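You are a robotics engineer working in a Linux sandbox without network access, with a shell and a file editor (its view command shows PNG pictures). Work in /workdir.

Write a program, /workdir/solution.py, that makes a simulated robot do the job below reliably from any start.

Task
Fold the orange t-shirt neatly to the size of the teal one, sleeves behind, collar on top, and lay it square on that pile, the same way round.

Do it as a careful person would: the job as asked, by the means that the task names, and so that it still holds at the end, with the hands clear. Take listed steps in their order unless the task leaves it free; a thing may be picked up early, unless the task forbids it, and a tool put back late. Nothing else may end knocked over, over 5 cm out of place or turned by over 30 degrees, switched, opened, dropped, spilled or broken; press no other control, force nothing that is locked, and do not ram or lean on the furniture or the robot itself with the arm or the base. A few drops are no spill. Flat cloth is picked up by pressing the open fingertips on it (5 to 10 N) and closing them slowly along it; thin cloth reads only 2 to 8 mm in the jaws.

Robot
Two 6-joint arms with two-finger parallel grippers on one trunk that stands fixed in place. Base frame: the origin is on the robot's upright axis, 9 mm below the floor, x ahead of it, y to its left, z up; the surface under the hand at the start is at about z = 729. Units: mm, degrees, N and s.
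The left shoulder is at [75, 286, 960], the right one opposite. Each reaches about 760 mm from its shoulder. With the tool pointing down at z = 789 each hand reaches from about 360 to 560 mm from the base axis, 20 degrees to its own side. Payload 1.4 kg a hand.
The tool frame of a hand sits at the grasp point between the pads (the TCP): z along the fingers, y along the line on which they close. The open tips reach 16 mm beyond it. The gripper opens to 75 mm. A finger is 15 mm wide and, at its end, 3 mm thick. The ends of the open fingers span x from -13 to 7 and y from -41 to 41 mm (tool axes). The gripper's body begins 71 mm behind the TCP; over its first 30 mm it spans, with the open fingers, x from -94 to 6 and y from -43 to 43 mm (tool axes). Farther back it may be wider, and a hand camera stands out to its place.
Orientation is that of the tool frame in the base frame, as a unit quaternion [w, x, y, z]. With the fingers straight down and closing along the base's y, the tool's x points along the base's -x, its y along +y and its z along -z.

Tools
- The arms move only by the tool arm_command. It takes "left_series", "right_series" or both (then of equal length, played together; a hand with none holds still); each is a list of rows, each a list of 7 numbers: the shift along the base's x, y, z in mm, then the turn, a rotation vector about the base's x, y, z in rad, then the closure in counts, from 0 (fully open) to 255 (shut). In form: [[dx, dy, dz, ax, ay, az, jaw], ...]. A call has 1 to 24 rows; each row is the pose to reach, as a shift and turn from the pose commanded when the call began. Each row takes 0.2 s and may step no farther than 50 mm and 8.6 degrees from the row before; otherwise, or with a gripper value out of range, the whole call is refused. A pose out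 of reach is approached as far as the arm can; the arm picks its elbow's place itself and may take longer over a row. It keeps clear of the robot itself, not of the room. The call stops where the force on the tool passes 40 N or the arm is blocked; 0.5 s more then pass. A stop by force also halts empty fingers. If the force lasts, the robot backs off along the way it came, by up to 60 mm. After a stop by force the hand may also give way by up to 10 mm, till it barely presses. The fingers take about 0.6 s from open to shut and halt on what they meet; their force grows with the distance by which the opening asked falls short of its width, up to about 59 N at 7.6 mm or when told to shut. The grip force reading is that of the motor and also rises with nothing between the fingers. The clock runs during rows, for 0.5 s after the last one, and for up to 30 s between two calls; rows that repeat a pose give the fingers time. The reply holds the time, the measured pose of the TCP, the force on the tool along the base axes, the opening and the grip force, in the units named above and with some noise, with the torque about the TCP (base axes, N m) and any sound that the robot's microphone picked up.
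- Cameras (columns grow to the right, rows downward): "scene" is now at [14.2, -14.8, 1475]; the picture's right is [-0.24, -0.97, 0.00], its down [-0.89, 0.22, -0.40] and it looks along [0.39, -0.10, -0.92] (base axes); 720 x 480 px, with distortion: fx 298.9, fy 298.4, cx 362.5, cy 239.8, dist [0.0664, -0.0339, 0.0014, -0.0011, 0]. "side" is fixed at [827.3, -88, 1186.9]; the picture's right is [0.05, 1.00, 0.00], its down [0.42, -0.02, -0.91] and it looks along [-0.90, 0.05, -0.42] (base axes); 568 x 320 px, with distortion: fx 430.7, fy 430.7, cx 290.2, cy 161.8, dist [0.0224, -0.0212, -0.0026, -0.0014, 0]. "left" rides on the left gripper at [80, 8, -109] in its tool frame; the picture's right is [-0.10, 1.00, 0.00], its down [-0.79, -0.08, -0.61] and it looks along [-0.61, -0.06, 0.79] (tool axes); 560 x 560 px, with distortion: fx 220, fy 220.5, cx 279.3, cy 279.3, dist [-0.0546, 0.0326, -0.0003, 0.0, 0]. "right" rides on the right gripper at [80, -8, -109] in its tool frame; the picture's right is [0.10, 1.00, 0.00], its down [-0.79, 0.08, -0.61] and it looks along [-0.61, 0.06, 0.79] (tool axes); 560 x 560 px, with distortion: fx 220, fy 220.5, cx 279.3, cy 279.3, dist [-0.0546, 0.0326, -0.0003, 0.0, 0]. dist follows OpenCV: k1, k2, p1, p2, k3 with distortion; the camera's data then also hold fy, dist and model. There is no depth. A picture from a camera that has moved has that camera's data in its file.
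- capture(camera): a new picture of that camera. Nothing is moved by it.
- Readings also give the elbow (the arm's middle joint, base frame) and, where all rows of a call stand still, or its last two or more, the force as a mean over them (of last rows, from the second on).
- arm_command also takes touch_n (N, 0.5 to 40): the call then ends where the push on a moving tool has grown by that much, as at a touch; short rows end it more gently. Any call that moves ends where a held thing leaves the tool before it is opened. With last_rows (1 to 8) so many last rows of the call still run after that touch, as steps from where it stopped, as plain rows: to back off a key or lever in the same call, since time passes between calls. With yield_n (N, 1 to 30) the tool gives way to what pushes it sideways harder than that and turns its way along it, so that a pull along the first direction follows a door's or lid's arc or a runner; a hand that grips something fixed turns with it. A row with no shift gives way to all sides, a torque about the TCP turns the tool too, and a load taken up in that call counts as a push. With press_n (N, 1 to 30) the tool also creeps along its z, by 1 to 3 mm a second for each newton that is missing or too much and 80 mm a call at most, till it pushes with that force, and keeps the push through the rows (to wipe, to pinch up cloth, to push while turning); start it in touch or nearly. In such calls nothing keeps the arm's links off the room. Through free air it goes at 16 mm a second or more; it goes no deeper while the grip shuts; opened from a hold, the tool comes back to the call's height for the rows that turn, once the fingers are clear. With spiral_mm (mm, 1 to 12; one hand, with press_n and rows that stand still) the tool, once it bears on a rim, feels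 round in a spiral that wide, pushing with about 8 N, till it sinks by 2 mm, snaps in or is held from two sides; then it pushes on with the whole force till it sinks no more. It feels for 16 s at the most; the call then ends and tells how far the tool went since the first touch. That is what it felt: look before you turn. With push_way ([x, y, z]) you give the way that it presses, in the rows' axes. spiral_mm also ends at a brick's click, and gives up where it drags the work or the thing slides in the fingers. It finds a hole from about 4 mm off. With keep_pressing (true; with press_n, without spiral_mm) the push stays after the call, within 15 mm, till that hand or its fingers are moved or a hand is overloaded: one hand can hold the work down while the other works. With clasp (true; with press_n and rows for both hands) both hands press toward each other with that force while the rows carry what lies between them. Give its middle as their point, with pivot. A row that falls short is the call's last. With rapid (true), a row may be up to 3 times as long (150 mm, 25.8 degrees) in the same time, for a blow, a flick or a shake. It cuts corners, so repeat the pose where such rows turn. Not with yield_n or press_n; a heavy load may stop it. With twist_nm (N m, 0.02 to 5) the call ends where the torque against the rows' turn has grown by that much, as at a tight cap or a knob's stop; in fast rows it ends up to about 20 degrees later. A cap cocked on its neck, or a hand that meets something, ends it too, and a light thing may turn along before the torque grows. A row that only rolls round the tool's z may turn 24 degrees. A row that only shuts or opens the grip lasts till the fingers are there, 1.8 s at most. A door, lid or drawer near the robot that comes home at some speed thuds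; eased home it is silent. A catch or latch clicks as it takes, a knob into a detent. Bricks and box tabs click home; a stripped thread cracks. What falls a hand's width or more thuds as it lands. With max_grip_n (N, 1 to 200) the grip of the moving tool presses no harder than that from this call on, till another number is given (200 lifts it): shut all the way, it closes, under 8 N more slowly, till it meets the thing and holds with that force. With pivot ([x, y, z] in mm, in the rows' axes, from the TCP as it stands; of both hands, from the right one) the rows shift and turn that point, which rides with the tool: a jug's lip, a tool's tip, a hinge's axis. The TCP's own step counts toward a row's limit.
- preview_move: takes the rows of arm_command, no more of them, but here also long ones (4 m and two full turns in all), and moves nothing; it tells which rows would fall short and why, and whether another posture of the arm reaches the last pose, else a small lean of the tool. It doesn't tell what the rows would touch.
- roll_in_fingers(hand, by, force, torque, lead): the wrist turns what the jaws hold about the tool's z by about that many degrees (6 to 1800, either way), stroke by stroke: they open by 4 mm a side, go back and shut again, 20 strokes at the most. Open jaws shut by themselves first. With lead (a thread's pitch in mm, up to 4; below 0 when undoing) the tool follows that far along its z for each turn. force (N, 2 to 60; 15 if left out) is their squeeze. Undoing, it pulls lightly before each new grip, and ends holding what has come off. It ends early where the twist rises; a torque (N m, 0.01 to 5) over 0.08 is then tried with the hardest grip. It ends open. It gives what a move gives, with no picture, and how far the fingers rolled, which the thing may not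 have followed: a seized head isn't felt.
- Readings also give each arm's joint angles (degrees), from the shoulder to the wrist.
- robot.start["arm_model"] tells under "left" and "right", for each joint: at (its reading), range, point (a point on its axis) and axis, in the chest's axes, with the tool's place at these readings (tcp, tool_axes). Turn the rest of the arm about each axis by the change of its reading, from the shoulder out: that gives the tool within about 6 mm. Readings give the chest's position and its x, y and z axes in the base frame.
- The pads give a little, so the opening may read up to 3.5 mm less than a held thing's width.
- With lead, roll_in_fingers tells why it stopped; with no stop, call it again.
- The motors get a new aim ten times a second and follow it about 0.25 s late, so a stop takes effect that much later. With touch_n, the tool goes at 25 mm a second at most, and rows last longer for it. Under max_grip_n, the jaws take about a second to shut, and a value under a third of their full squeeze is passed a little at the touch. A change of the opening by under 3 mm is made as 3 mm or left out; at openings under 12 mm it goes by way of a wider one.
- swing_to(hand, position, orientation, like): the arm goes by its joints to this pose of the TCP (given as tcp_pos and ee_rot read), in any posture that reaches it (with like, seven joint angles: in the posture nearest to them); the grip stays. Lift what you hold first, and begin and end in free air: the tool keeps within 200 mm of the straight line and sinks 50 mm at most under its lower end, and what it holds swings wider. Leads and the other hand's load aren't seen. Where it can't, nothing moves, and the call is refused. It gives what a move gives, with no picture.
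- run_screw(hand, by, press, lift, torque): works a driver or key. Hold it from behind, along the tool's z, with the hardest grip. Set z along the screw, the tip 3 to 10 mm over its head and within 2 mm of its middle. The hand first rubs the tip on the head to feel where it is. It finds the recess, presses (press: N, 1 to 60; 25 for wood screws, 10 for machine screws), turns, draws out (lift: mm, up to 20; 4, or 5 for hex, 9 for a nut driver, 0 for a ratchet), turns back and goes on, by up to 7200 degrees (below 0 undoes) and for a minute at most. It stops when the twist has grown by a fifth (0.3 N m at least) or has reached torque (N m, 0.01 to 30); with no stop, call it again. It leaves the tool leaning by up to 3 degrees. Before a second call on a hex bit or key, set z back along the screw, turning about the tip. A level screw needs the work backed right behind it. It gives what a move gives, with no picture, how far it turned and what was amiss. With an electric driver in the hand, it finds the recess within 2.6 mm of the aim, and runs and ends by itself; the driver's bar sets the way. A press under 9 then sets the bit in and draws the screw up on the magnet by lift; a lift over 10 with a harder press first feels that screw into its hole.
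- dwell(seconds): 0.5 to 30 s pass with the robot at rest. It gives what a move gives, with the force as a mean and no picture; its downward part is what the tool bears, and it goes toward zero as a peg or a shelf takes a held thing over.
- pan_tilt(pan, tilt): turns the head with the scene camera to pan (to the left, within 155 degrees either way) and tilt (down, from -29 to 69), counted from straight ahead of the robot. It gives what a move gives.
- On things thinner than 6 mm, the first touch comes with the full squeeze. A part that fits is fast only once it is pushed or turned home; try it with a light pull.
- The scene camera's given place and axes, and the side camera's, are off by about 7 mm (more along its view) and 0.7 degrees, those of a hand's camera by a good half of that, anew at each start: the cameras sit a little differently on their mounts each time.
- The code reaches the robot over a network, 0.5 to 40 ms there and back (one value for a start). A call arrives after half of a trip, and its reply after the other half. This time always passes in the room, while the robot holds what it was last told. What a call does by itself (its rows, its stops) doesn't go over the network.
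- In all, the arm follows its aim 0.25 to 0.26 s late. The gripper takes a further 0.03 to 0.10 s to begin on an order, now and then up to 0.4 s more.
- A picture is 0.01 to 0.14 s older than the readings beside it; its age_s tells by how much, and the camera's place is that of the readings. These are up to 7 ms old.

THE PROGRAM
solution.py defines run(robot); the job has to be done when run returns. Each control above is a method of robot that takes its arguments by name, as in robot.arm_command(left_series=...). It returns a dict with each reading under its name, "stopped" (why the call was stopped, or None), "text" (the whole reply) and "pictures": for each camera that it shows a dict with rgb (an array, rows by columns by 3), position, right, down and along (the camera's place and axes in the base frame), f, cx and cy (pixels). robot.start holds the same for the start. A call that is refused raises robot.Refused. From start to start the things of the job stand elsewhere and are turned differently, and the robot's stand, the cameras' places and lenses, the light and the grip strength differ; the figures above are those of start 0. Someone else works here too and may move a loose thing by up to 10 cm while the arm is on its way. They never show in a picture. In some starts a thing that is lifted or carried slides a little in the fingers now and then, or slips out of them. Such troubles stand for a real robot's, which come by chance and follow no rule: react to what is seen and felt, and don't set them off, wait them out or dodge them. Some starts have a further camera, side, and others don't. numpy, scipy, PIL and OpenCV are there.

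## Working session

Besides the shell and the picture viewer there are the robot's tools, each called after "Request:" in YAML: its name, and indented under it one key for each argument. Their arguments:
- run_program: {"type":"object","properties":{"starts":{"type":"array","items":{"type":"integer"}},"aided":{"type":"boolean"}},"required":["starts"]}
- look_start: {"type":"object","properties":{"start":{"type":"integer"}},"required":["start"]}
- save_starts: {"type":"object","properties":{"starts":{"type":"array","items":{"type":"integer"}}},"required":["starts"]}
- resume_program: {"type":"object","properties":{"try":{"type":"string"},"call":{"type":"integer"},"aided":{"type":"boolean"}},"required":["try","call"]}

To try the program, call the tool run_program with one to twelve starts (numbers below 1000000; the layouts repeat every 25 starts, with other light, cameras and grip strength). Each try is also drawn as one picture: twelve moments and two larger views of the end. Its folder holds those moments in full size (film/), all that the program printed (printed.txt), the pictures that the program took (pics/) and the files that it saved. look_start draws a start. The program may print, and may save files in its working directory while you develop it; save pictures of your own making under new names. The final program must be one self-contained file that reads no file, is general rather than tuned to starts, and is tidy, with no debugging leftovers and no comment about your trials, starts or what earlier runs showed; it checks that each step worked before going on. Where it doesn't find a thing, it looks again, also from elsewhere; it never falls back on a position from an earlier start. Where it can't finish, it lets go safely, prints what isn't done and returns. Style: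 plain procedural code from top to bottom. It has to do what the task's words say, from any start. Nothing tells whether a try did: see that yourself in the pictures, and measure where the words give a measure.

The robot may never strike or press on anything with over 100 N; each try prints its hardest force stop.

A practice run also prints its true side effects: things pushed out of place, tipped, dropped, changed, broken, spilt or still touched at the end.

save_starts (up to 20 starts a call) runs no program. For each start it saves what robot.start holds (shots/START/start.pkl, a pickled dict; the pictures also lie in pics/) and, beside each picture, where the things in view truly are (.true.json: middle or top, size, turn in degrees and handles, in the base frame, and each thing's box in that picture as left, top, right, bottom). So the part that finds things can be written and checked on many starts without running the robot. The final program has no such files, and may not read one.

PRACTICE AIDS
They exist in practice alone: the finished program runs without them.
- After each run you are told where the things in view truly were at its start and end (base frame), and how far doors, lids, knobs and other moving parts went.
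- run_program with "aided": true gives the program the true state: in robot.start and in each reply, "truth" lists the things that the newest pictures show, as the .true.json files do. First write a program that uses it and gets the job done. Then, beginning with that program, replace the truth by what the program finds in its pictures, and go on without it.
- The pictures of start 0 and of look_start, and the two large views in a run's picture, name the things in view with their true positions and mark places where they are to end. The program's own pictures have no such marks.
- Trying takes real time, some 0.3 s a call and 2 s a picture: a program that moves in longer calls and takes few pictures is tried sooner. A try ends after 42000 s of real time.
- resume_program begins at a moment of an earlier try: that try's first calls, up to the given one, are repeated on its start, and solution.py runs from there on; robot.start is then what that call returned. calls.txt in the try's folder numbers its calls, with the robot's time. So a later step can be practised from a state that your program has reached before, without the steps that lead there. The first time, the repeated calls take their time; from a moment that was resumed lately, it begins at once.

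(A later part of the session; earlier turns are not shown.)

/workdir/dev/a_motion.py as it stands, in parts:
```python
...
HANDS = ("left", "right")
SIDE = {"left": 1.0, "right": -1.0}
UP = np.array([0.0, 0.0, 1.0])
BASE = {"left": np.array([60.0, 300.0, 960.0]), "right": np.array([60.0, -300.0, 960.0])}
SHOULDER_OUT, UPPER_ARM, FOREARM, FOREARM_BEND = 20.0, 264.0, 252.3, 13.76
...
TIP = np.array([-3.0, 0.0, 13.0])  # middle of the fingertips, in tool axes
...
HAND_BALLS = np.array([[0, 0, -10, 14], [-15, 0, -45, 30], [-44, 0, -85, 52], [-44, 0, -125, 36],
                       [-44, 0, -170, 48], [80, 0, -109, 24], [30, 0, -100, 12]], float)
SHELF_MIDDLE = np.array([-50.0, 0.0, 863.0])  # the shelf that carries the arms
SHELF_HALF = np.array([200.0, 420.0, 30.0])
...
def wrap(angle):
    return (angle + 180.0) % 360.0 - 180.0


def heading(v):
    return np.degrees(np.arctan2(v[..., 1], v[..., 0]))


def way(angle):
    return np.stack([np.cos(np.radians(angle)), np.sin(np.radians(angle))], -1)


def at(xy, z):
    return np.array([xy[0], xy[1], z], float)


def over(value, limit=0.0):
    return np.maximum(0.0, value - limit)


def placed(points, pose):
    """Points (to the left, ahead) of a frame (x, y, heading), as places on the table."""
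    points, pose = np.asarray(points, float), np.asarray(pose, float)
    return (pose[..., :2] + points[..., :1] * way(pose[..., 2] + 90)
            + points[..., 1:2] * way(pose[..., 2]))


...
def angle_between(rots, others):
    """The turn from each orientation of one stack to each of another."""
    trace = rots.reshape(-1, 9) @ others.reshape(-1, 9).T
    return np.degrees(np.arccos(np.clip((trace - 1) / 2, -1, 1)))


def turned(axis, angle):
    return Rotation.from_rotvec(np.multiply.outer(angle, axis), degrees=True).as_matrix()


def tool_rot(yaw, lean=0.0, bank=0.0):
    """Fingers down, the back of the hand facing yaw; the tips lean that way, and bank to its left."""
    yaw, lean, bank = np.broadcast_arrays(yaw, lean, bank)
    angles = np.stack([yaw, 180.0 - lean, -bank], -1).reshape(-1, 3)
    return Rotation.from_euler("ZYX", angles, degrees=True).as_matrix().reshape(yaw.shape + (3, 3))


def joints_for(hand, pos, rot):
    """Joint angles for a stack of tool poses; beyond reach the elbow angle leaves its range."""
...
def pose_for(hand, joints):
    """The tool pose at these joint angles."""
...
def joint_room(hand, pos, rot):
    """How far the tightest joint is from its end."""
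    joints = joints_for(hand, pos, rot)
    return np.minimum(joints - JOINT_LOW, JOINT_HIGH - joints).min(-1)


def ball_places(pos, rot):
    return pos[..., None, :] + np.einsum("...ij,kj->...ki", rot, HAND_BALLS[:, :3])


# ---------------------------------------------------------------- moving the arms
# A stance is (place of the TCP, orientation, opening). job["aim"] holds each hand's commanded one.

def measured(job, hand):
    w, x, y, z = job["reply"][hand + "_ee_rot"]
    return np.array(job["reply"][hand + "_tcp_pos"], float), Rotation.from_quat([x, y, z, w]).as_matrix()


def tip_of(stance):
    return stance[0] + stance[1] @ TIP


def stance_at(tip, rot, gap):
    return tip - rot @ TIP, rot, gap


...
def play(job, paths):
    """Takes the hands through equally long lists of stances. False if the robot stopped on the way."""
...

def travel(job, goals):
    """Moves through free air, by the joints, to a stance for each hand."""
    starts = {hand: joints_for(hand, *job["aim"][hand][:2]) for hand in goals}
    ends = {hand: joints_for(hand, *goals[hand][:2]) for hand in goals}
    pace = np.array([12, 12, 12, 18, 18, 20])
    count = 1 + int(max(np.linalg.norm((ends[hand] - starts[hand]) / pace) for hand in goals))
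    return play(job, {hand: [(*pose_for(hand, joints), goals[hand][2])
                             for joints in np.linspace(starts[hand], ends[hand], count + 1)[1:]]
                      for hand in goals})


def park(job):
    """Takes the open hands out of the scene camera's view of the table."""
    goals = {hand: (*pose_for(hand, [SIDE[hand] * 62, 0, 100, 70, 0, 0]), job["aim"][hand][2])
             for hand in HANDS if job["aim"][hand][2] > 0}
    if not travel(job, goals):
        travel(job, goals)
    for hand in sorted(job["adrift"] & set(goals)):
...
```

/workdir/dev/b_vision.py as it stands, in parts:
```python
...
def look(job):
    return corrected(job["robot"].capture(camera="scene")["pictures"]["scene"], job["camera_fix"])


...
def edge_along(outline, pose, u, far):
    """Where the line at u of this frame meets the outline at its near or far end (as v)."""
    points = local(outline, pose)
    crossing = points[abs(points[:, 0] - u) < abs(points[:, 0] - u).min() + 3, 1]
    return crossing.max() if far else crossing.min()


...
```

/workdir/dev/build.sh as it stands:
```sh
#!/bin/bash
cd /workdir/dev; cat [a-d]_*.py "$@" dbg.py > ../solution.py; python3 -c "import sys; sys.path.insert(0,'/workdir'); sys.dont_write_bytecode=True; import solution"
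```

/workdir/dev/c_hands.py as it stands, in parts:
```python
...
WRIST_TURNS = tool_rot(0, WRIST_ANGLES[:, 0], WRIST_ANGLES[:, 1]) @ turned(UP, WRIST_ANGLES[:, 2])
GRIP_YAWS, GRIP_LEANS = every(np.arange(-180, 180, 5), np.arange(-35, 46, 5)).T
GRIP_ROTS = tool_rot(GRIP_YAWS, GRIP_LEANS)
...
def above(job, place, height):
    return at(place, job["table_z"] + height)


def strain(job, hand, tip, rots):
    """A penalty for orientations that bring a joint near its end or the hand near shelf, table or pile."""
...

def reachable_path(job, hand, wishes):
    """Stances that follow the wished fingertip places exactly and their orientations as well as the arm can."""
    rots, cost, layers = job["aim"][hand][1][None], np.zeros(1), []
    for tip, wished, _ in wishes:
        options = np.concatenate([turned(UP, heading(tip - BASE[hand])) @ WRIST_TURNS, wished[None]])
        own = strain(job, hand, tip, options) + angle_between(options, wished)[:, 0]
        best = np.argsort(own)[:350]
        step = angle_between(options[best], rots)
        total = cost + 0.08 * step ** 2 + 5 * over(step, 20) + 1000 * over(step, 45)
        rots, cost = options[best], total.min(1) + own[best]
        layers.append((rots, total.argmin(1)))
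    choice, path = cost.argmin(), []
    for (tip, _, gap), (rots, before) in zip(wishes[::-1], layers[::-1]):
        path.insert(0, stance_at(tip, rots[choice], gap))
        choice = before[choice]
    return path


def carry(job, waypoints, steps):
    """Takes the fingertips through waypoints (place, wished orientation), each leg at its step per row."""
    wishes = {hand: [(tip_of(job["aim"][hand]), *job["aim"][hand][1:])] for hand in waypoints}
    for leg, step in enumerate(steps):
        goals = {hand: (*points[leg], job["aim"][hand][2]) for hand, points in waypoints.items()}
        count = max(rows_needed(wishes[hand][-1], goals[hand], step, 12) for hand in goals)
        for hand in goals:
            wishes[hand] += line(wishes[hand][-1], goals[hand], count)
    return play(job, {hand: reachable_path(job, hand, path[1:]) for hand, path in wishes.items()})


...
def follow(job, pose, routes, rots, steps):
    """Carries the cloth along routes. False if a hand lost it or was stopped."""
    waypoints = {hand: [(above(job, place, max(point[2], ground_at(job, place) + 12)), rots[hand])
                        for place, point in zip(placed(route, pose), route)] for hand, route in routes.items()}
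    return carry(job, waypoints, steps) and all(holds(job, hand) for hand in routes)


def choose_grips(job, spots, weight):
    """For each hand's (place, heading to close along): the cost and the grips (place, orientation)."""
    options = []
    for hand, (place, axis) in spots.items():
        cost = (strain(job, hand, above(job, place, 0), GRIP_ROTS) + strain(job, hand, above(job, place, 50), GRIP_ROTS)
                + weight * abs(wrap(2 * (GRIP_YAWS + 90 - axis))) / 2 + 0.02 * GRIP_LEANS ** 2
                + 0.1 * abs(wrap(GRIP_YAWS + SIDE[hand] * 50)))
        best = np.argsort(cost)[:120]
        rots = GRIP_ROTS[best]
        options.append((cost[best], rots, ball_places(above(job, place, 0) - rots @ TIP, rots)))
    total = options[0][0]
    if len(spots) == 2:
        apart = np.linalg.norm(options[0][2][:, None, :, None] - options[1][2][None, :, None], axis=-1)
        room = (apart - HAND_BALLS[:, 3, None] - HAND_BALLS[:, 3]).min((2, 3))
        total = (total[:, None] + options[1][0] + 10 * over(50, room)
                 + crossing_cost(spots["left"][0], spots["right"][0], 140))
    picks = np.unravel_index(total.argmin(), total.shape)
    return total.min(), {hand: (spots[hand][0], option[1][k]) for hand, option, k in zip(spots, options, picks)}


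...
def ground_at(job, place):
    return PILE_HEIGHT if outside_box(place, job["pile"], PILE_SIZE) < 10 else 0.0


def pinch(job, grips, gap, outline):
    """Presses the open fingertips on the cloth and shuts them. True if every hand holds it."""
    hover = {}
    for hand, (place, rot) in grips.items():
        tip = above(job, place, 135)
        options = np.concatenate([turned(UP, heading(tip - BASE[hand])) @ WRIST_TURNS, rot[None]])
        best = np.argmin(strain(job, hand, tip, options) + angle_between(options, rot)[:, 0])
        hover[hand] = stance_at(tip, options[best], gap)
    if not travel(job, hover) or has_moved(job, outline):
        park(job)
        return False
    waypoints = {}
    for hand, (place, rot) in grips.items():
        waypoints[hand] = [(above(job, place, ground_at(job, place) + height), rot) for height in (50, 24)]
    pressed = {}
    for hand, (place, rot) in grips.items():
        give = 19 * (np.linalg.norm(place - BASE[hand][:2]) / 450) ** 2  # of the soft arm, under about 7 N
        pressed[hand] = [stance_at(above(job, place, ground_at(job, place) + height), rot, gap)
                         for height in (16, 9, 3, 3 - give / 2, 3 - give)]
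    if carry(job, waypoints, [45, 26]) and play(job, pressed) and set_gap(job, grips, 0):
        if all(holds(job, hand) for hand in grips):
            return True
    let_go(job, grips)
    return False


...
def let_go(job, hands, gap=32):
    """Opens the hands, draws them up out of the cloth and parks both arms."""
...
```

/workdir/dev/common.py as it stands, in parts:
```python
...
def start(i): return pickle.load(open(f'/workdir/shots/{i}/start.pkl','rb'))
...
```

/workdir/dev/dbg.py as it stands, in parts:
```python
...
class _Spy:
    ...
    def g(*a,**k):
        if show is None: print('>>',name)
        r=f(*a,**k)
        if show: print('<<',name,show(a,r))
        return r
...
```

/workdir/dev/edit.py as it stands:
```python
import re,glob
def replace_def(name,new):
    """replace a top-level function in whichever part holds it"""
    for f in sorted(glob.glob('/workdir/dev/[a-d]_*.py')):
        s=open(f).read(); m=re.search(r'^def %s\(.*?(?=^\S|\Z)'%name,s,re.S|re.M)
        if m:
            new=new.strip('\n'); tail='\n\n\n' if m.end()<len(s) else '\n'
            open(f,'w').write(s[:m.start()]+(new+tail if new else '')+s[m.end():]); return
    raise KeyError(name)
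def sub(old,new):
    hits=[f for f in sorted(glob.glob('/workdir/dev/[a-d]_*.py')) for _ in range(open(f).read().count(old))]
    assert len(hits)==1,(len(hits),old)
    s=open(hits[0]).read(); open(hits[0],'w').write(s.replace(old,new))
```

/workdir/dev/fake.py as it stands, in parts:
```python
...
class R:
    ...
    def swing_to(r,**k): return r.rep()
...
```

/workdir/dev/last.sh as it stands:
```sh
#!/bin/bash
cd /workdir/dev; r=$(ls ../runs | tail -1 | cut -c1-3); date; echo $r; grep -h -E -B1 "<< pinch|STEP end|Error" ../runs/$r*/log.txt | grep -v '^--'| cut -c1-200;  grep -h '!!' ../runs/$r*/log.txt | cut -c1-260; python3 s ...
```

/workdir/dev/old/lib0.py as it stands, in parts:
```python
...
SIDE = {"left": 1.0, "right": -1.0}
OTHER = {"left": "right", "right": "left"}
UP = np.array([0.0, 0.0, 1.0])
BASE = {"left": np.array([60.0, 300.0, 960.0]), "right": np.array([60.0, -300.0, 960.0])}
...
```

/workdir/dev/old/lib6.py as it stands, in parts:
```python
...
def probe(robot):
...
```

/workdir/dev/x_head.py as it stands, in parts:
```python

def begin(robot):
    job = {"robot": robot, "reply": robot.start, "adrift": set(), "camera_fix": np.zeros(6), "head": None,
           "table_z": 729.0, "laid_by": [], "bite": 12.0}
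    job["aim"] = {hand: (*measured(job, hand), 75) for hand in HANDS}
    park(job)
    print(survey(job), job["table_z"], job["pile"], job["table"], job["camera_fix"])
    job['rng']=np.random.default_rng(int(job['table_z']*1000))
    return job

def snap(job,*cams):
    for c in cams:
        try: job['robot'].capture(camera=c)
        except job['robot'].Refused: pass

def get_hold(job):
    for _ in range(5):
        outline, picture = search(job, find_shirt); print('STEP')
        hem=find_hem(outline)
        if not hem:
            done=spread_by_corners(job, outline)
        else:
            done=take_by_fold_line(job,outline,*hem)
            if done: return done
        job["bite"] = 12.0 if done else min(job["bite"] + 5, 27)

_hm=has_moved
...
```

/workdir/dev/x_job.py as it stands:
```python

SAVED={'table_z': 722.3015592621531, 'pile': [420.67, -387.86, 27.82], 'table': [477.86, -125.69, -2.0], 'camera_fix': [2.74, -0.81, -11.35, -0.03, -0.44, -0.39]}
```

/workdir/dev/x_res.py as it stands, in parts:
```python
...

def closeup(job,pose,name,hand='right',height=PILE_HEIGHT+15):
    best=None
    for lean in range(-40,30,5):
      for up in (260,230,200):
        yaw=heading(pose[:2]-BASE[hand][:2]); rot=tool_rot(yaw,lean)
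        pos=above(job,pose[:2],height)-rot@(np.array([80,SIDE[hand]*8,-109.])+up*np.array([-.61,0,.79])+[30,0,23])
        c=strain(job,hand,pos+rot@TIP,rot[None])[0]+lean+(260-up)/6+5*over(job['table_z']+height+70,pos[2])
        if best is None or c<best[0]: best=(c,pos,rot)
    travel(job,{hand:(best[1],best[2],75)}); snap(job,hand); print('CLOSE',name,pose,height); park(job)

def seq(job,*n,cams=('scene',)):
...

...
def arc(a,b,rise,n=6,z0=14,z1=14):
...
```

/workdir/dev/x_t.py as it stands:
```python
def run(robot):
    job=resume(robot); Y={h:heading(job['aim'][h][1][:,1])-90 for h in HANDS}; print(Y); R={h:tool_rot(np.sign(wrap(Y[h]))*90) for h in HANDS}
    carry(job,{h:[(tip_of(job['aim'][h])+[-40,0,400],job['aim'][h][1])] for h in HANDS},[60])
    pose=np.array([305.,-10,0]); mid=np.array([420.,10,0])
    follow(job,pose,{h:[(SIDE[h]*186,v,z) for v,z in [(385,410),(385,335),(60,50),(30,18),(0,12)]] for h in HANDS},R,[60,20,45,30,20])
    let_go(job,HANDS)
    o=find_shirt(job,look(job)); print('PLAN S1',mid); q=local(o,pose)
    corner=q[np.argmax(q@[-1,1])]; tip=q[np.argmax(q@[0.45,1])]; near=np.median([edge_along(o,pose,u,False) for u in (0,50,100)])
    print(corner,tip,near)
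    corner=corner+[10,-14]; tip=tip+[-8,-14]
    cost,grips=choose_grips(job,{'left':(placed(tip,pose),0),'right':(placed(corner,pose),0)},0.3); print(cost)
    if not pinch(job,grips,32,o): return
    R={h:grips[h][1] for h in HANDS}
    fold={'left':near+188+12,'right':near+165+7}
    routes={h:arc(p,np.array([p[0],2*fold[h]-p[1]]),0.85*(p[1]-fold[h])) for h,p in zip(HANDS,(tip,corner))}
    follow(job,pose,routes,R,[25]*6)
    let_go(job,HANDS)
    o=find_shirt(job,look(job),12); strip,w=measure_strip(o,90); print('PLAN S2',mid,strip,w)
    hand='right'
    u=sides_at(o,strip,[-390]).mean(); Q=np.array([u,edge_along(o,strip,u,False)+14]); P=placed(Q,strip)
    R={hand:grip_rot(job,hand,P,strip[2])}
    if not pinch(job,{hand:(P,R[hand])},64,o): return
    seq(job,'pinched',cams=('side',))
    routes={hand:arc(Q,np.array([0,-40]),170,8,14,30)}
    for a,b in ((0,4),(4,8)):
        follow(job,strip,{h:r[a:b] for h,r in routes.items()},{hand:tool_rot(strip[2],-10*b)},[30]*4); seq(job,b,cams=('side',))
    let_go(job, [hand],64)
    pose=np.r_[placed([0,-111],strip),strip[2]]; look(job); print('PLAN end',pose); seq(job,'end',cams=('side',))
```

View /workdir/tmp/m.png

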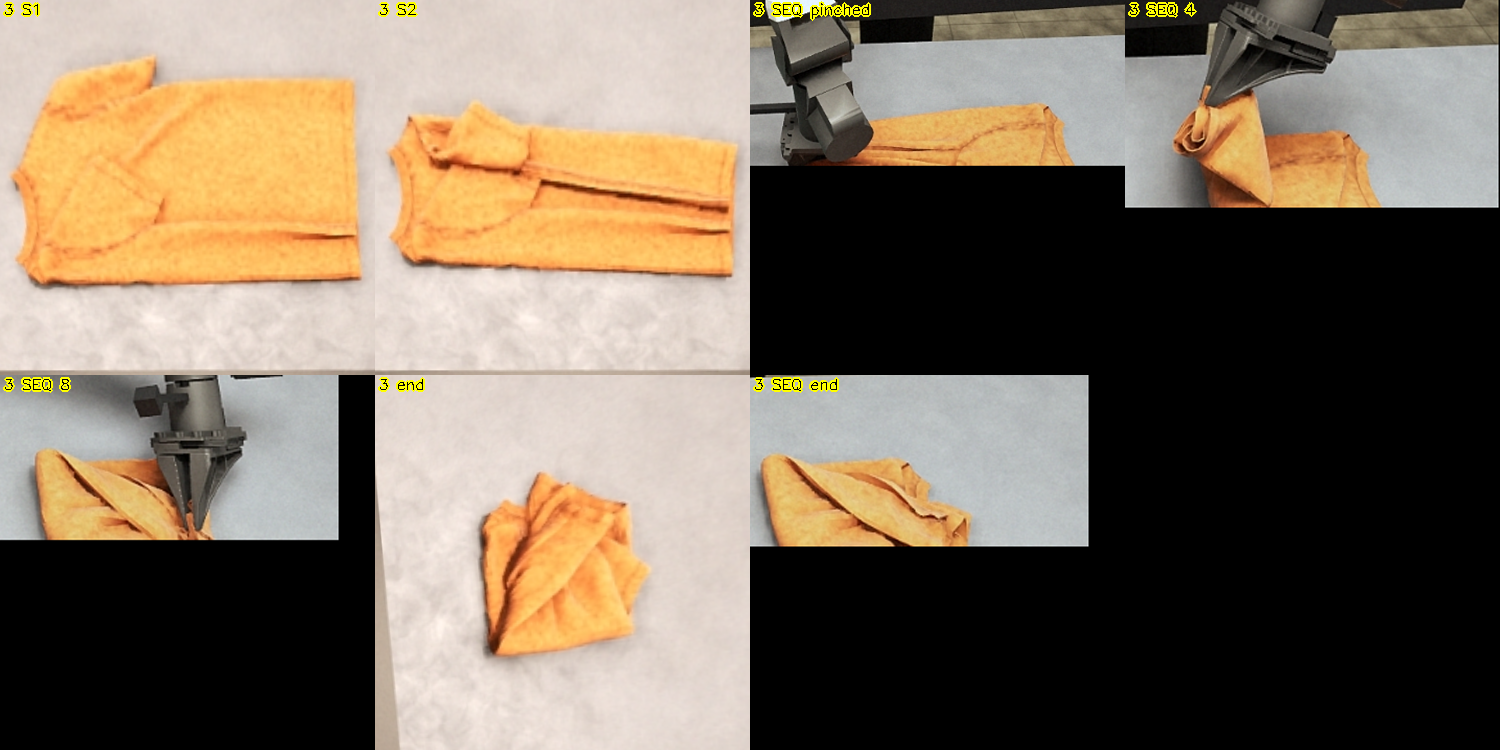

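```bash
cd /workdir/dev
python3 - <<'E'
from edit import *
sub('''

# ---------------------------------------------------------------- moving the arms''','''

def arm_balls(hand, pos, rot):
    """The places of the balls that stand for the hand and the forearm."""
    yaw, shoulder, elbow = np.moveaxis(np.radians(joints_for(hand, pos, rot)[..., :3, None, None]), -3, 0)
    out = np.cos(yaw) * [1, 0, 0] + np.sin(yaw) * [0, 1, 0]
    upper, fore = (np.sin(slope) * out + np.cos(slope) * UP
                   for slope in (shoulder, shoulder + elbow - np.radians(FOREARM_BEND)))
    forearm = BASE[hand] + SHOULDER_OUT * out + UPPER_ARM * upper + FOREARM_BALLS[:, :1] * fore
    return np.concatenate([ball_places(pos, rot), forearm], -2)


def room_between(balls, others):
    """The clearance between two arms, or between those of two stacks."""
    radii = np.r_[HAND_BALLS[:, 3], FOREARM_BALLS[:, 1]]
    squares = ((balls ** 2).sum(-1)[..., None] + (others ** 2).sum(-1)[..., None, :]
               - 2 * balls @ np.swapaxes(others, -1, -2))
    return (np.sqrt(over(squares)) - radii[:, None] - radii).min((-2, -1))


# ---------------------------------------------------------------- moving the arms''')
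sub("SHELF_MIDDLE = np","FOREARM_BALLS = np.array([[70, 38], [130, 38], [190, 38], [252, 42]], float)  # distance from the elbow, radius\nARM_ROOM = 45.0  # to be kept between the two arms\nSHELF_MIDDLE = np")
replace_def('travel','''
def travel(job, goals):
    """Moves through free air, by the joints, to a stance for each hand."""
    starts = {hand: joints_for(hand, *job["aim"][hand][:2]) for hand in HANDS}
    changes = {hand: joints_for(hand, *goals.get(hand, job["aim"][hand])[:2]) - starts[hand] for hand in HANDS}
    count = 1 + int(max(np.linalg.norm(change / [12, 12, 12, 18, 18, 20]) for change in changes.values()))
    shares = np.arange(1, count + 1)[:, None] / count
    choices = []
    for leads in itertools.product((0, 1, -1), repeat=2):  # an arm may swing round early or late
        paths = {hand: [pose_for(hand, starts[hand] + share * changes[hand])
                        for share in shares + shares * (1 - shares) * [lead, 0, 0, 0, 0, 0]]
                 for hand, lead in zip(HANDS, leads)}
        room = room_between(*(arm_balls(hand, *map(np.array, zip(*paths[hand]))) for hand in HANDS))
        choices.append((over(ARM_ROOM + 15, room).sum(), paths))
    paths = min(choices, key=lambda choice: choice[0])[1]
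    return play(job, {hand: [(*pose, goals[hand][2]) for pose in paths[hand]] for hand in goals})
''')
replace_def('reachable_path','''
def reachable_path(job, hand, wishes, other_path, care):
    """Stances that follow the wished fingertip places exactly and their orientations as well as the arm can."""
    rots, cost, layers = job["aim"][hand][1][None], np.zeros(1), []
    for (tip, wished, _), other in zip(wishes, other_path):
        options, own = orientations(job, hand, tip, wished, other, care)
        step = angle_between(options, rots)
        total = cost + 0.08 * step ** 2 + 5 * over(step, 20) + 1000 * over(step, 45)
        rots, cost = options, total.min(1) + own
        layers.append((rots, total.argmin(1)))
    choice, path = cost.argmin(), []
    for (tip, _, gap), (rots, before) in zip(wishes[::-1], layers[::-1]):
        path.insert(0, stance_at(tip, rots[choice], gap))
        choice = before[choice]
    return path
''')
sub("def reachable_path(",'''def orientations(job, hand, tip, wished, other, care=10):
    """The orientations, best first, in which a hand can be at a place beside the other's stance; and their costs."""
    options = np.concatenate([turned(UP, heading(tip - BASE[hand])) @ WRIST_TURNS, wished[None]])
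    cost = strain(job, hand, tip, options) + angle_between(options, wished)[:, 0]
    room = room_between(arm_balls(hand, tip - options @ TIP, options), arm_balls(OTHER[hand], *other[:2]))
    cost += care * over(ARM_ROOM, room)
    best = np.argsort(cost)[:350]
    return options[best], cost[best]


def reachable_path(''')
sub('UP = np.array','OTHER = {"left": "right", "right": "left"}\nUP = np.array')
sub('''    return play(job, {hand: reachable_path(job, hand, path[1:]) for hand, path in wishes.items()})''',
'''    paths = {hand: [stance_at(*wish) for wish in path[1:]] for hand, path in wishes.items()}
    for hand, care in list(zip(2 * list(wishes), (1, 10, 10)))[2 - len(wishes):]:
        other_path = paths.get(OTHER[hand], itertools.repeat(job["aim"][OTHER[hand]]))
        paths[hand] = reachable_path(job, hand, wishes[hand][1:], other_path, care)
    return play(job, paths)''')
replace_def('choose_grips','''
def choose_grips(job, spots, weight):
    """For each hand's (place, heading to close along): the cost and the grips (place, orientation)."""
    options = {hand: (np.zeros(1), None, arm_balls(hand, *job["aim"][hand][:2])[None]) for hand in HANDS}
    for hand, (place, axis) in spots.items():
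        tip = above(job, place, ground_at(job, place))
        cost = (strain(job, hand, tip, GRIP_ROTS) + strain(job, hand, tip + 50 * UP, GRIP_ROTS)
                + 40 * over(1, joint_room(hand, tip - give_of(hand, place) * UP - GRIP_ROTS @ TIP, GRIP_ROTS))
                + weight * abs(wrap(2 * (GRIP_YAWS + 90 - axis))) / 2 + 0.02 * GRIP_LEANS ** 2
                + 0.1 * abs(wrap(GRIP_YAWS + SIDE[hand] * 50)))
        best = np.argsort(cost)[:250]
        options[hand] = cost[best], GRIP_ROTS[best], arm_balls(hand, tip - GRIP_ROTS[best] @ TIP, GRIP_ROTS[best])
    left, right = options.values()
    total = left[0][:, None] + right[0] + 10 * over(ARM_ROOM + 5, room_between(left[2][:, None], right[2]))
    picks = dict(zip(HANDS, np.unravel_index(total.argmin(), total.shape)))
    return total.min(), {hand: (spots[hand][0], options[hand][1][picks[hand]]) for hand in spots}
''')
sub("def choose_grips(",'''def give_of(hand, place):
    """How far the soft arm gives at this place under a push of about 7 N."""
    return 19 * (np.linalg.norm(place - BASE[hand][:2]) / 450) ** 2


def choose_grips(''')
sub('''        give = 19 * (np.linalg.norm(place - BASE[hand][:2]) / 450) ** 2  # of the soft arm, under about 7 N''','''        give = give_of(hand, place)''')
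sub('''    hover = {}
    for hand, (place, rot) in grips.items():
        tip = above(job, place, 135)
        options = np.concatenate([turned(UP, heading(tip - BASE[hand])) @ WRIST_TURNS, rot[None]])
        best = np.argmin(strain(job, hand, tip, options) + angle_between(options, rot)[:, 0])
        hover[hand] = stance_at(tip, options[best], gap)
''','''    hover = {hand: stance_at(above(job, place, 135), rot, gap) for hand, (place, rot) in grips.items()}
    for hand, (place, rot) in grips.items():
        tip, other = tip_of(hover[hand]), hover.get(OTHER[hand], job["aim"][OTHER[hand]])
        hover[hand] = stance_at(tip, orientations(job, hand, tip, rot, other)[0][0], gap)
''')
E
python3 - <<'E'
from S import *
import time
exec(open('x_job.py').read()); job={k:np.array(v) for k,v in SAVED.items()}
job['aim']={hand: (*pose_for(hand, [SIDE[hand] * 62, 0, 100, 70, 0, 0]), 30) for hand in HANDS}
for x,y in [(405,190),(405,100),(405,0),(480,100),(480,0),(340,100)]:
    for a in (90,105,75):
        o=[]
        for hands in itertools.permutations(HANDS):
            t=time.time(); c,g=choose_grips(job,{h:(placed([s*70,0],[x,y,a]),a) for h,s in zip(hands,(1,-1))},1.0); t=time.time()-t
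            o.append('%s near %4.0f '%(hands[0],c)+' '.join('yaw%4.0f lean%3.0f'%(wrap(heading(R[:,1])-90),np.degrees(np.arcsin(-R[2,0]))) for p,R in g.values()))
        print(x,y,a,' | '.join(o))
print(t); t=time.time(); orientations(job,'left',np.array([400,0,800.]),tool_rot(0),job['aim']['right']); print(time.time()-t)
E
```

```text
405 190 90 left near  128 yaw  -5 lean 40 yaw  50 lean 40 | right near   70 yaw   0 lean 45 yaw   0 lean-10
405 190 105 left near  131 yaw  10 lean 40 yaw  65 lean 40 | right near   46 yaw  15 lean 40 yaw  15 lean-15
405 190 75 left near  118 yaw -15 lean 35 yaw  50 lean 35 | right near   83 yaw   0 lean 45 yaw -25 lean-10
405 100 90 left near   96 yaw  -5 lean 35 yaw  50 lean 25 | right near   79 yaw   0 lean 30 yaw -55 lean  5
405 100 105 left near   95 yaw  15 lean 35 yaw  65 lean 25 | right near   63 yaw  15 lean 40 yaw  30 lean-15
405 100 75 left near   86 yaw -15 lean 30 yaw  40 lean 20 | right near   78 yaw 165 lean-25 yaw -65 lean 10
405 0 90 left near   80 yaw   0 lean 25 yaw  60 lean 10 | right near   80 yaw   0 lean 30 yaw -55 lean 10
405 0 105 left near   78 yaw-165 lean-25 yaw  65 lean 10 | right near   70 yaw  15 lean 35 yaw-140 lean 20
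405 0 75 left near   70 yaw -15 lean 35 yaw 140 lean 20 | right near   78 yaw 165 lean-25 yaw -65 lean 10
480 100 90 left near  110 yaw   0 lean 40 yaw  45 lean 35 | right near   86 yaw 170 lean-30 yaw -40 lean 15
480 100 105 left near  128 yaw  15 lean 40 yaw  70 lean 40 | right near   78 yaw  15 lean 25 yaw -45 lean 10
480 100 75 left near  110 yaw -15 lean 40 yaw  30 lean 35 | right near   79 yaw 165 lean-35 yaw -50 lean 20
480 0 90 left near   92 yaw   0 lean 35 yaw  50 lean 25 | right near   92 yaw   0 lean 35 yaw -50 lean 25
480 0 105 left near   94 yaw-165 lean-35 yaw  60 lean 25 | right near   86 yaw  15 lean 30 yaw -40 lean 20
480 0 75 left near   86 yaw -15 lean 30 yaw  40 lean 20 | right near   94 yaw 165 lean-35 yaw -60 lean 25
340 100 90 left near  128 yaw -50 lean 15 yaw -50 lean-25 | right near   86 yaw 120 lean  5 yaw   5 lean-20
340 100 105 left near  138 yaw  50 lean 15 yaw -60 lean-10 | right near   72 yaw  55 lean 25 yaw  15 lean-25
340 100 75 left near  102 yaw -50 lean 15 yaw -50 lean-30 | right near   92 yaw 125 lean-10 yaw -55 lean  0
0.09456634521484375
0.014350414276123047
```

```bash
cd /workdir/dev; python3 - <<'E'
s=open('x_t.py').read()
s=s.replace("[(385,410),(385,335),(60,50),(30,18),(0,12)]","[(420,410),(415,370),(70,50),(35,18),(0,12)]").replace("[305.,-10,0]","[310.,-10,0]")
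s=s[:s.index("    hand='right'")]+'''    U={'left':-68,'right':68}; Q={h:np.array([U[h],edge_along(o,strip,U[h],True)-14]) for h in HANDS}
    cost,grips=choose_grips(job,{h:(placed(Q[h],strip),strip[2]) for h in HANDS},1.0); print(cost)
    if not pinch(job,grips,32,o): return
    seq(job,'pinched',cams=('side',)); R={h:grips[h][1] for h in HANDS}
    routes={h:arc(Q[h],np.array([U[h]*1.04,-2*230-Q[h][1]]),170,8,14,24) for h in HANDS}
    follow(job,strip,routes,R,[30]*8); seq(job,'over',cams=('scene','side',))
    let_go(job, HANDS)
    pose=np.r_[placed([0,-340],strip),strip[2]+180]; look(job); print('PLAN end',pose); closeup(job,pose,'H4',height=20)
'''
open('x_t.py','w').write(s)
E
./build.sh x_head.py x_job.py x_res.py x_t.py
```

```text
(no output)
```

Request:
resume_program:
  try: "018_start3"
  call: 114
  aided: true

```text
start 3: the program ran to its end; ended at 187 s after 30 calls; force stops 0; side effects: none; picture: runs/026_start3/film.png
truly, at the start (base frame, mm): orange t-shirt middle [358.0, -102.0, 753.0], its own corners (two of the hem, then the upper outer ends) [[323.0, -113.0, 724.0], [369.0, -123.0, 724.0], [417.0, -171.0, 724.0], [329.0, -11.0, 724.0]], the middle of its top edge [415.0, -70.0, 724.0], 21% lying open; folded teal t-shirt middle [417.0, -384.0, 754.0], turned -63.0 degrees; folded blue t-shirt middle [413.0, -386.0, 733.0], turned -66.0 degrees
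truly, at the end (base frame, mm): orange t-shirt middle [414.0, 20.0, 731.0], its own corners (two of the hem, then the upper outer ends) [[407.0, -198.0, 734.0], [372.0, -201.0, 740.0], [478.0, 128.0, 728.0], [480.0, 130.0, 736.0]], the middle of its top edge [414.0, 213.0, 724.0], 50% lying open; folded teal t-shirt middle [417.0, -384.0, 754.0], turned -63.0 degrees; folded blue t-shirt middle [413.0, -386.0, 733.0], turned -66.0 degrees
```

```bash
/workdir/dev/last.sh "" 4; grep -B1 "PLAN" /workdir/runs/026*/log.txt | cut -c1-200
```

```text
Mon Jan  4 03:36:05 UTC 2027
026
#15 t167.6 arm_c n1 | l [574 155 741] F[ 1 -1  7] w2.8 | r [ 552 -194  741] F[-3  0  8] w2.2
<< pinch l [568. 152.] yaw-90 lean15 r [ 548. -192.] yaw90 lean0 True
#30 t187.2 swing n0 | r [ 186 -539 1000] F[0 1 0] w32.2
<< pinch l [486. 194.] yaw-40 lean-10 r [350. 206.] yaw0 lean40 False
#21 t179.5 arm_c n14 | l [485 228 882] F[-2  0  0] w31.9 | r [364 177 875] F[-3 -8 -1] w32.2 !! left hand out of reach, approached as far as the arm can: row 14 (row 14: the arm would meet the other arm; short by 30.0 mm and 5.0 degrees) right hand out of reac
#25 t180.9 arm_c n4 | l [485 223 810] F[-1  1  0] w31.9 | r [370 177 793] F[0 3 0] w32.2 !! left hand out of reach, approached as far as the arm can: row 3 (row 3: the arm would meet the other arm; short by 10.0 mm and 4.0 degrees)
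#27 t182.6 arm_c n4 | l [486 222 842] F[ 0 -1 -2] w31.9 | r [362 173 805] F[ 4 10 -1] w32.2 !! right hand out of reach, approached as far as the arm can: row 2 (row 2: the arm would meet the other arm; short by 12.0 mm and 0.0 degrees)
#8 capture scene ([[552.0, -201.0, 724.0], [371.0, -199.0, 739.0], [460.0, 133.0, 730.0], [553.0, 114.0, 724.0]], [393.0, 215.0, 724.0], 0.72, 751.0)
PLAN S1 [420.  10.   0.]
--
#20 capture scene ([[407.0, -198.0, 734.0], [372.0, -201.0, 740.0], [478.0, 128.0, 728.0], [480.0, 130.0, 736.0]], [414.0, 213.0, 724.0], 0.5, 760.0)
PLAN S2 [420.  10.   0.] [419.59 225.25  86.16] [172.82 176.41 176.41 178.81 182.4  182.93 178.81 182.66]
```

View /workdir/tmp/m.png

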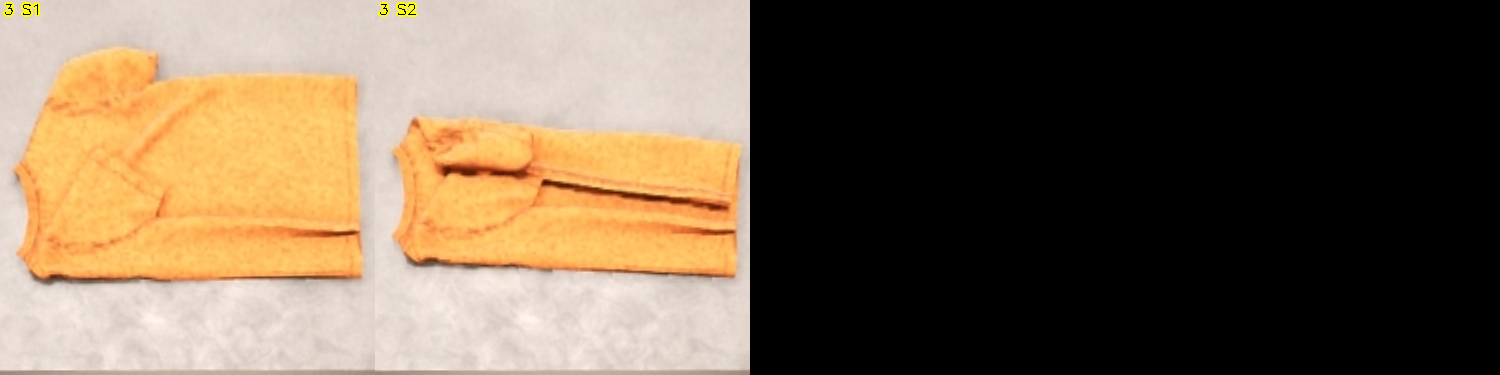

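```bash
cd /workdir/dev; grep -l probe old/*; grep -n -A32 "def probe" $(grep -l "def probe" old/* | head -1) | cut -c1-220; python3 - <<'E'
import pickle
d=pickle.load(open('/workdir/runs/014_start89/probe.pkl','rb')); print(type(d),len(d))
for x in list(d)[:3]: print(str(x)[:900])
E
grep -h "meet" ../runs/026*/log.txt | cut -c1-700 | head -2
```

```text
old/e10.py
old/lib6.py
old/pr.py
112:def probe(robot):
113-    import pickle,re
114-    st=begin(robot); park(st); travel(st,{h:([400,SIDE[h]*220,850],tool_rot(0,10),40) for h in HANDS})
115-    rng=np.random.default_rng(1); out=[]
116-    while len(out)<400:
117-        mid=np.array([rng.uniform(380,560),rng.uniform(-150,150),rng.uniform(740,950)]); f=rng.uniform(-85,85)
118-        R={h:tool_rot(heading(mid-BASE[h])+rng.uniform(-100,100),rng.uniform(-5,35),rng.uniform(-10,10)) for h in HANDS}
119-        P={h:[mid+SIDE[h]*d/2*at(way(f+90),0) for d in np.linspace(300,70,24)] for h in HANDS}
120-        if min(margin(h,np.array(P[h]),np.array([R[h]]*24)).min() for h in HANDS)<3: continue
121-        rows={h+'_series':[[*map(float,p-st['aim'][h][0]),*map(float,Rotation.from_matrix(R[h]@st['aim'][h][1].T).as_rotvec()),counts(40)] for p in P[h]] for h in HANDS}
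122-        out.append((P,R,robot.preview_move(**rows)['text']))
123-    pickle.dump(out,open('probe.pkl','wb'))
<class 'list'> 400
({'left': [array([363.12480403, -13.00975888, 870.93284866]), array([366.78372208, -16.41744412, 870.93284866]), array([370.44264012, -19.82512937, 870.93284866]), array([374.10155817, -23.23281462, 870.93284866]), array([377.76047621, -26.64049986, 870.93284866]), array([381.41939426, -30.04818511, 870.93284866]), array([385.07831231, -33.45587035, 870.93284866]), array([388.73723035, -36.8635556 , 870.93284866]), array([392.3961484 , -40.27124085, 870.93284866]), array([396.05506644, -43.67892609, 870.93284866]), array([399.71398449, -47.08661134, 870.93284866]), array([403.37290253, -50.49429658, 870.93284866]), array([407.03182058, -53.90198183, 870.93284866]), array([410.69073862, -57.30966708, 870.93284866]), array([414.34965667, -60.71735232, 870.93284866]), array([418.00857472, -64.12503757, 870.93284866]), array([421.66749276, -67.53272281, 870.93284866]), array([425.32641081, -
({'left': [array([526.8560799 ,  65.93257167, 784.69450902]), array([522.42338009,  63.61931155, 784.69450902]), array([517.99068028,  61.30605143, 784.69450902]), array([513.55798046,  58.99279131, 784.69450902]), array([509.12528065,  56.67953119, 784.69450902]), array([504.69258084,  54.36627108, 784.69450902]), array([500.25988103,  52.05301096, 784.69450902]), array([495.82718121,  49.73975084, 784.69450902]), array([491.3944814 ,  47.42649072, 784.69450902]), array([486.96178159,  45.1132306 , 784.69450902]), array([482.52908178,  42.79997049, 784.69450902]), array([478.09638196,  40.48671037, 784.69450902]), array([473.66368215,  38.17345025, 784.69450902]), array([469.23098234,  35.86019013, 784.69450902]), array([464.79828253,  33.54693001, 784.69450902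]), array([460.36558272,  31.2336699 , 784.69450902]), array([455.9328829 ,  28.92040978, 784.69450902]), array([451.50018309,  
({'left': [array([267.94463648,  42.9437495 , 834.7181661 ]), array([272.83060757,  41.88201198, 834.7181661 ]), array([277.71657865,  40.82027446, 834.7181661 ]), array([282.60254974,  39.75853694, 834.7181661 ]), array([287.48852082,  38.69679942, 834.7181661 ]), array([292.3744919,  37.6350619, 834.7181661]), array([297.26046299,  36.57332438, 834.7181661 ]), array([302.14643407,  35.51158686, 834.7181661 ]), array([307.03240516,  34.44984934, 834.7181661 ]), array([311.91837624,  33.38811181, 834.7181661 ]), array([316.80434732,  32.32637429, 834.7181661 ]), array([321.69031841,  31.26463677, 834.7181661 ]), array([326.57628949,  30.20289925, 834.7181661 ]), array([331.46226058,  29.14116173, 834.7181661 ]), array([336.34823166,  28.07942421, 834.7181661 ]), array([341.23420275,  27.01768669, 834.7181661 ]), array([346.12017383,  25.95594917, 834.7181661 ]), array([351.00614491,  24.
#21 t179.5 arm_c n14 | l [485 228 882] F[-2  0  0] w31.9 | r [364 177 875] F[-3 -8 -1] w32.2 !! left hand out of reach, approached as far as the arm can: row 14 (row 14: the arm would meet the other arm; short by 30.0 mm and 5.0 degrees) right hand out of reach, approached as far as the arm can: row 14 (row 14: the arm would meet the other arm; short by 45.0 mm and 3.0 degrees)
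#25 t180.9 arm_c n4 | l [485 223 810] F[-1  1  0] w31.9 | r [370 177 793] F[0 3 0] w32.2 !! left hand out of reach, approached as far as the arm can: row 3 (row 3: the arm would meet the other arm; short by 10.0 mm and 4.0 degrees)
```

```bash
cd /workdir/dev; cp x_t.py x_h4.py; cat > x_guard.py <<'E'

def run(robot):
    import pickle
    job = {"robot": robot, "reply": robot.start, "adrift": set()}
    job["aim"] = {hand: (*measured(job, hand), 30) for hand in HANDS}
    rng=np.random.default_rng(int(robot.start['pictures']['scene']['rgb'].sum())); park(job); out=[]
    def st(h,J,d): return (*pose_for(h,J[h]+[SIDE[h]*d,0,0,0,0,0]),30)
    while len(out)<70:
        mid=np.array([rng.uniform(380,560),rng.uniform(-200,200),rng.uniform(850,880)]); f=rng.uniform(-100,100); d=rng.uniform(100,170)
        R={h:tool_rot(heading(mid-BASE[h]),rng.uniform(-15,55),rng.uniform(-35,35))@turned(UP,rng.uniform(-110,110)) for h in HANDS}
        P={h:mid+SIDE[h]*d/2*at(way(f+90),0) for h in HANDS}
        if min(joint_room(h,P[h],R[h]) for h in HANDS)<3: continue
        J={h:joints_for(h,P[h],R[h]) for h in HANDS}; ds=np.arange(25,-15,-.5)
        B=[np.array([arm_balls(h,*st(h,J,x)[:2]) for x in ds]) for h in HANDS]; room=room_between(*B)
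        if room[0]<130 or room.min()>0 or min(b[:,:7,0].min() for b in B)<215: continue
        d1=ds[np.argmax(room<130)-1]; d0=ds[np.argmax(room<0)]
        if d0>3: continue
        if not (travel(job,{h:st(h,J,d1+12) for h in HANDS}) and travel(job,{h:st(h,J,d1) for h in HANDS})): park(job); continue
        h=HANDS[len(out)%2]
        play(job,{h:[st(h,J,x) for x in np.linspace(d1,2*d0-d1,10)]}); r=job['reply']
        out.append((h,J,d1,d0,{k:measured(job,k) for k in HANDS},r['stopped'],r['text']))
        job['aim'][h]=(*measured(job,h),30)
        travel(job,{k:st(k,J,d1+12) for k in HANDS})
        g=st(h,J,d1+12); x,y,z,w=Rotation.from_matrix(g[1]).as_quat().tolist()
        try: robot.swing_to(hand=h,position=g[0].tolist(),orientation=[w,x,y,z]); job['aim'][h]=g
        except robot.Refused: job['adrift'].add(h); park(job)
        pickle.dump(out,open('guard.pkl','wb'))
E
./build.sh x_guard.py
```

```text
(no output)
```

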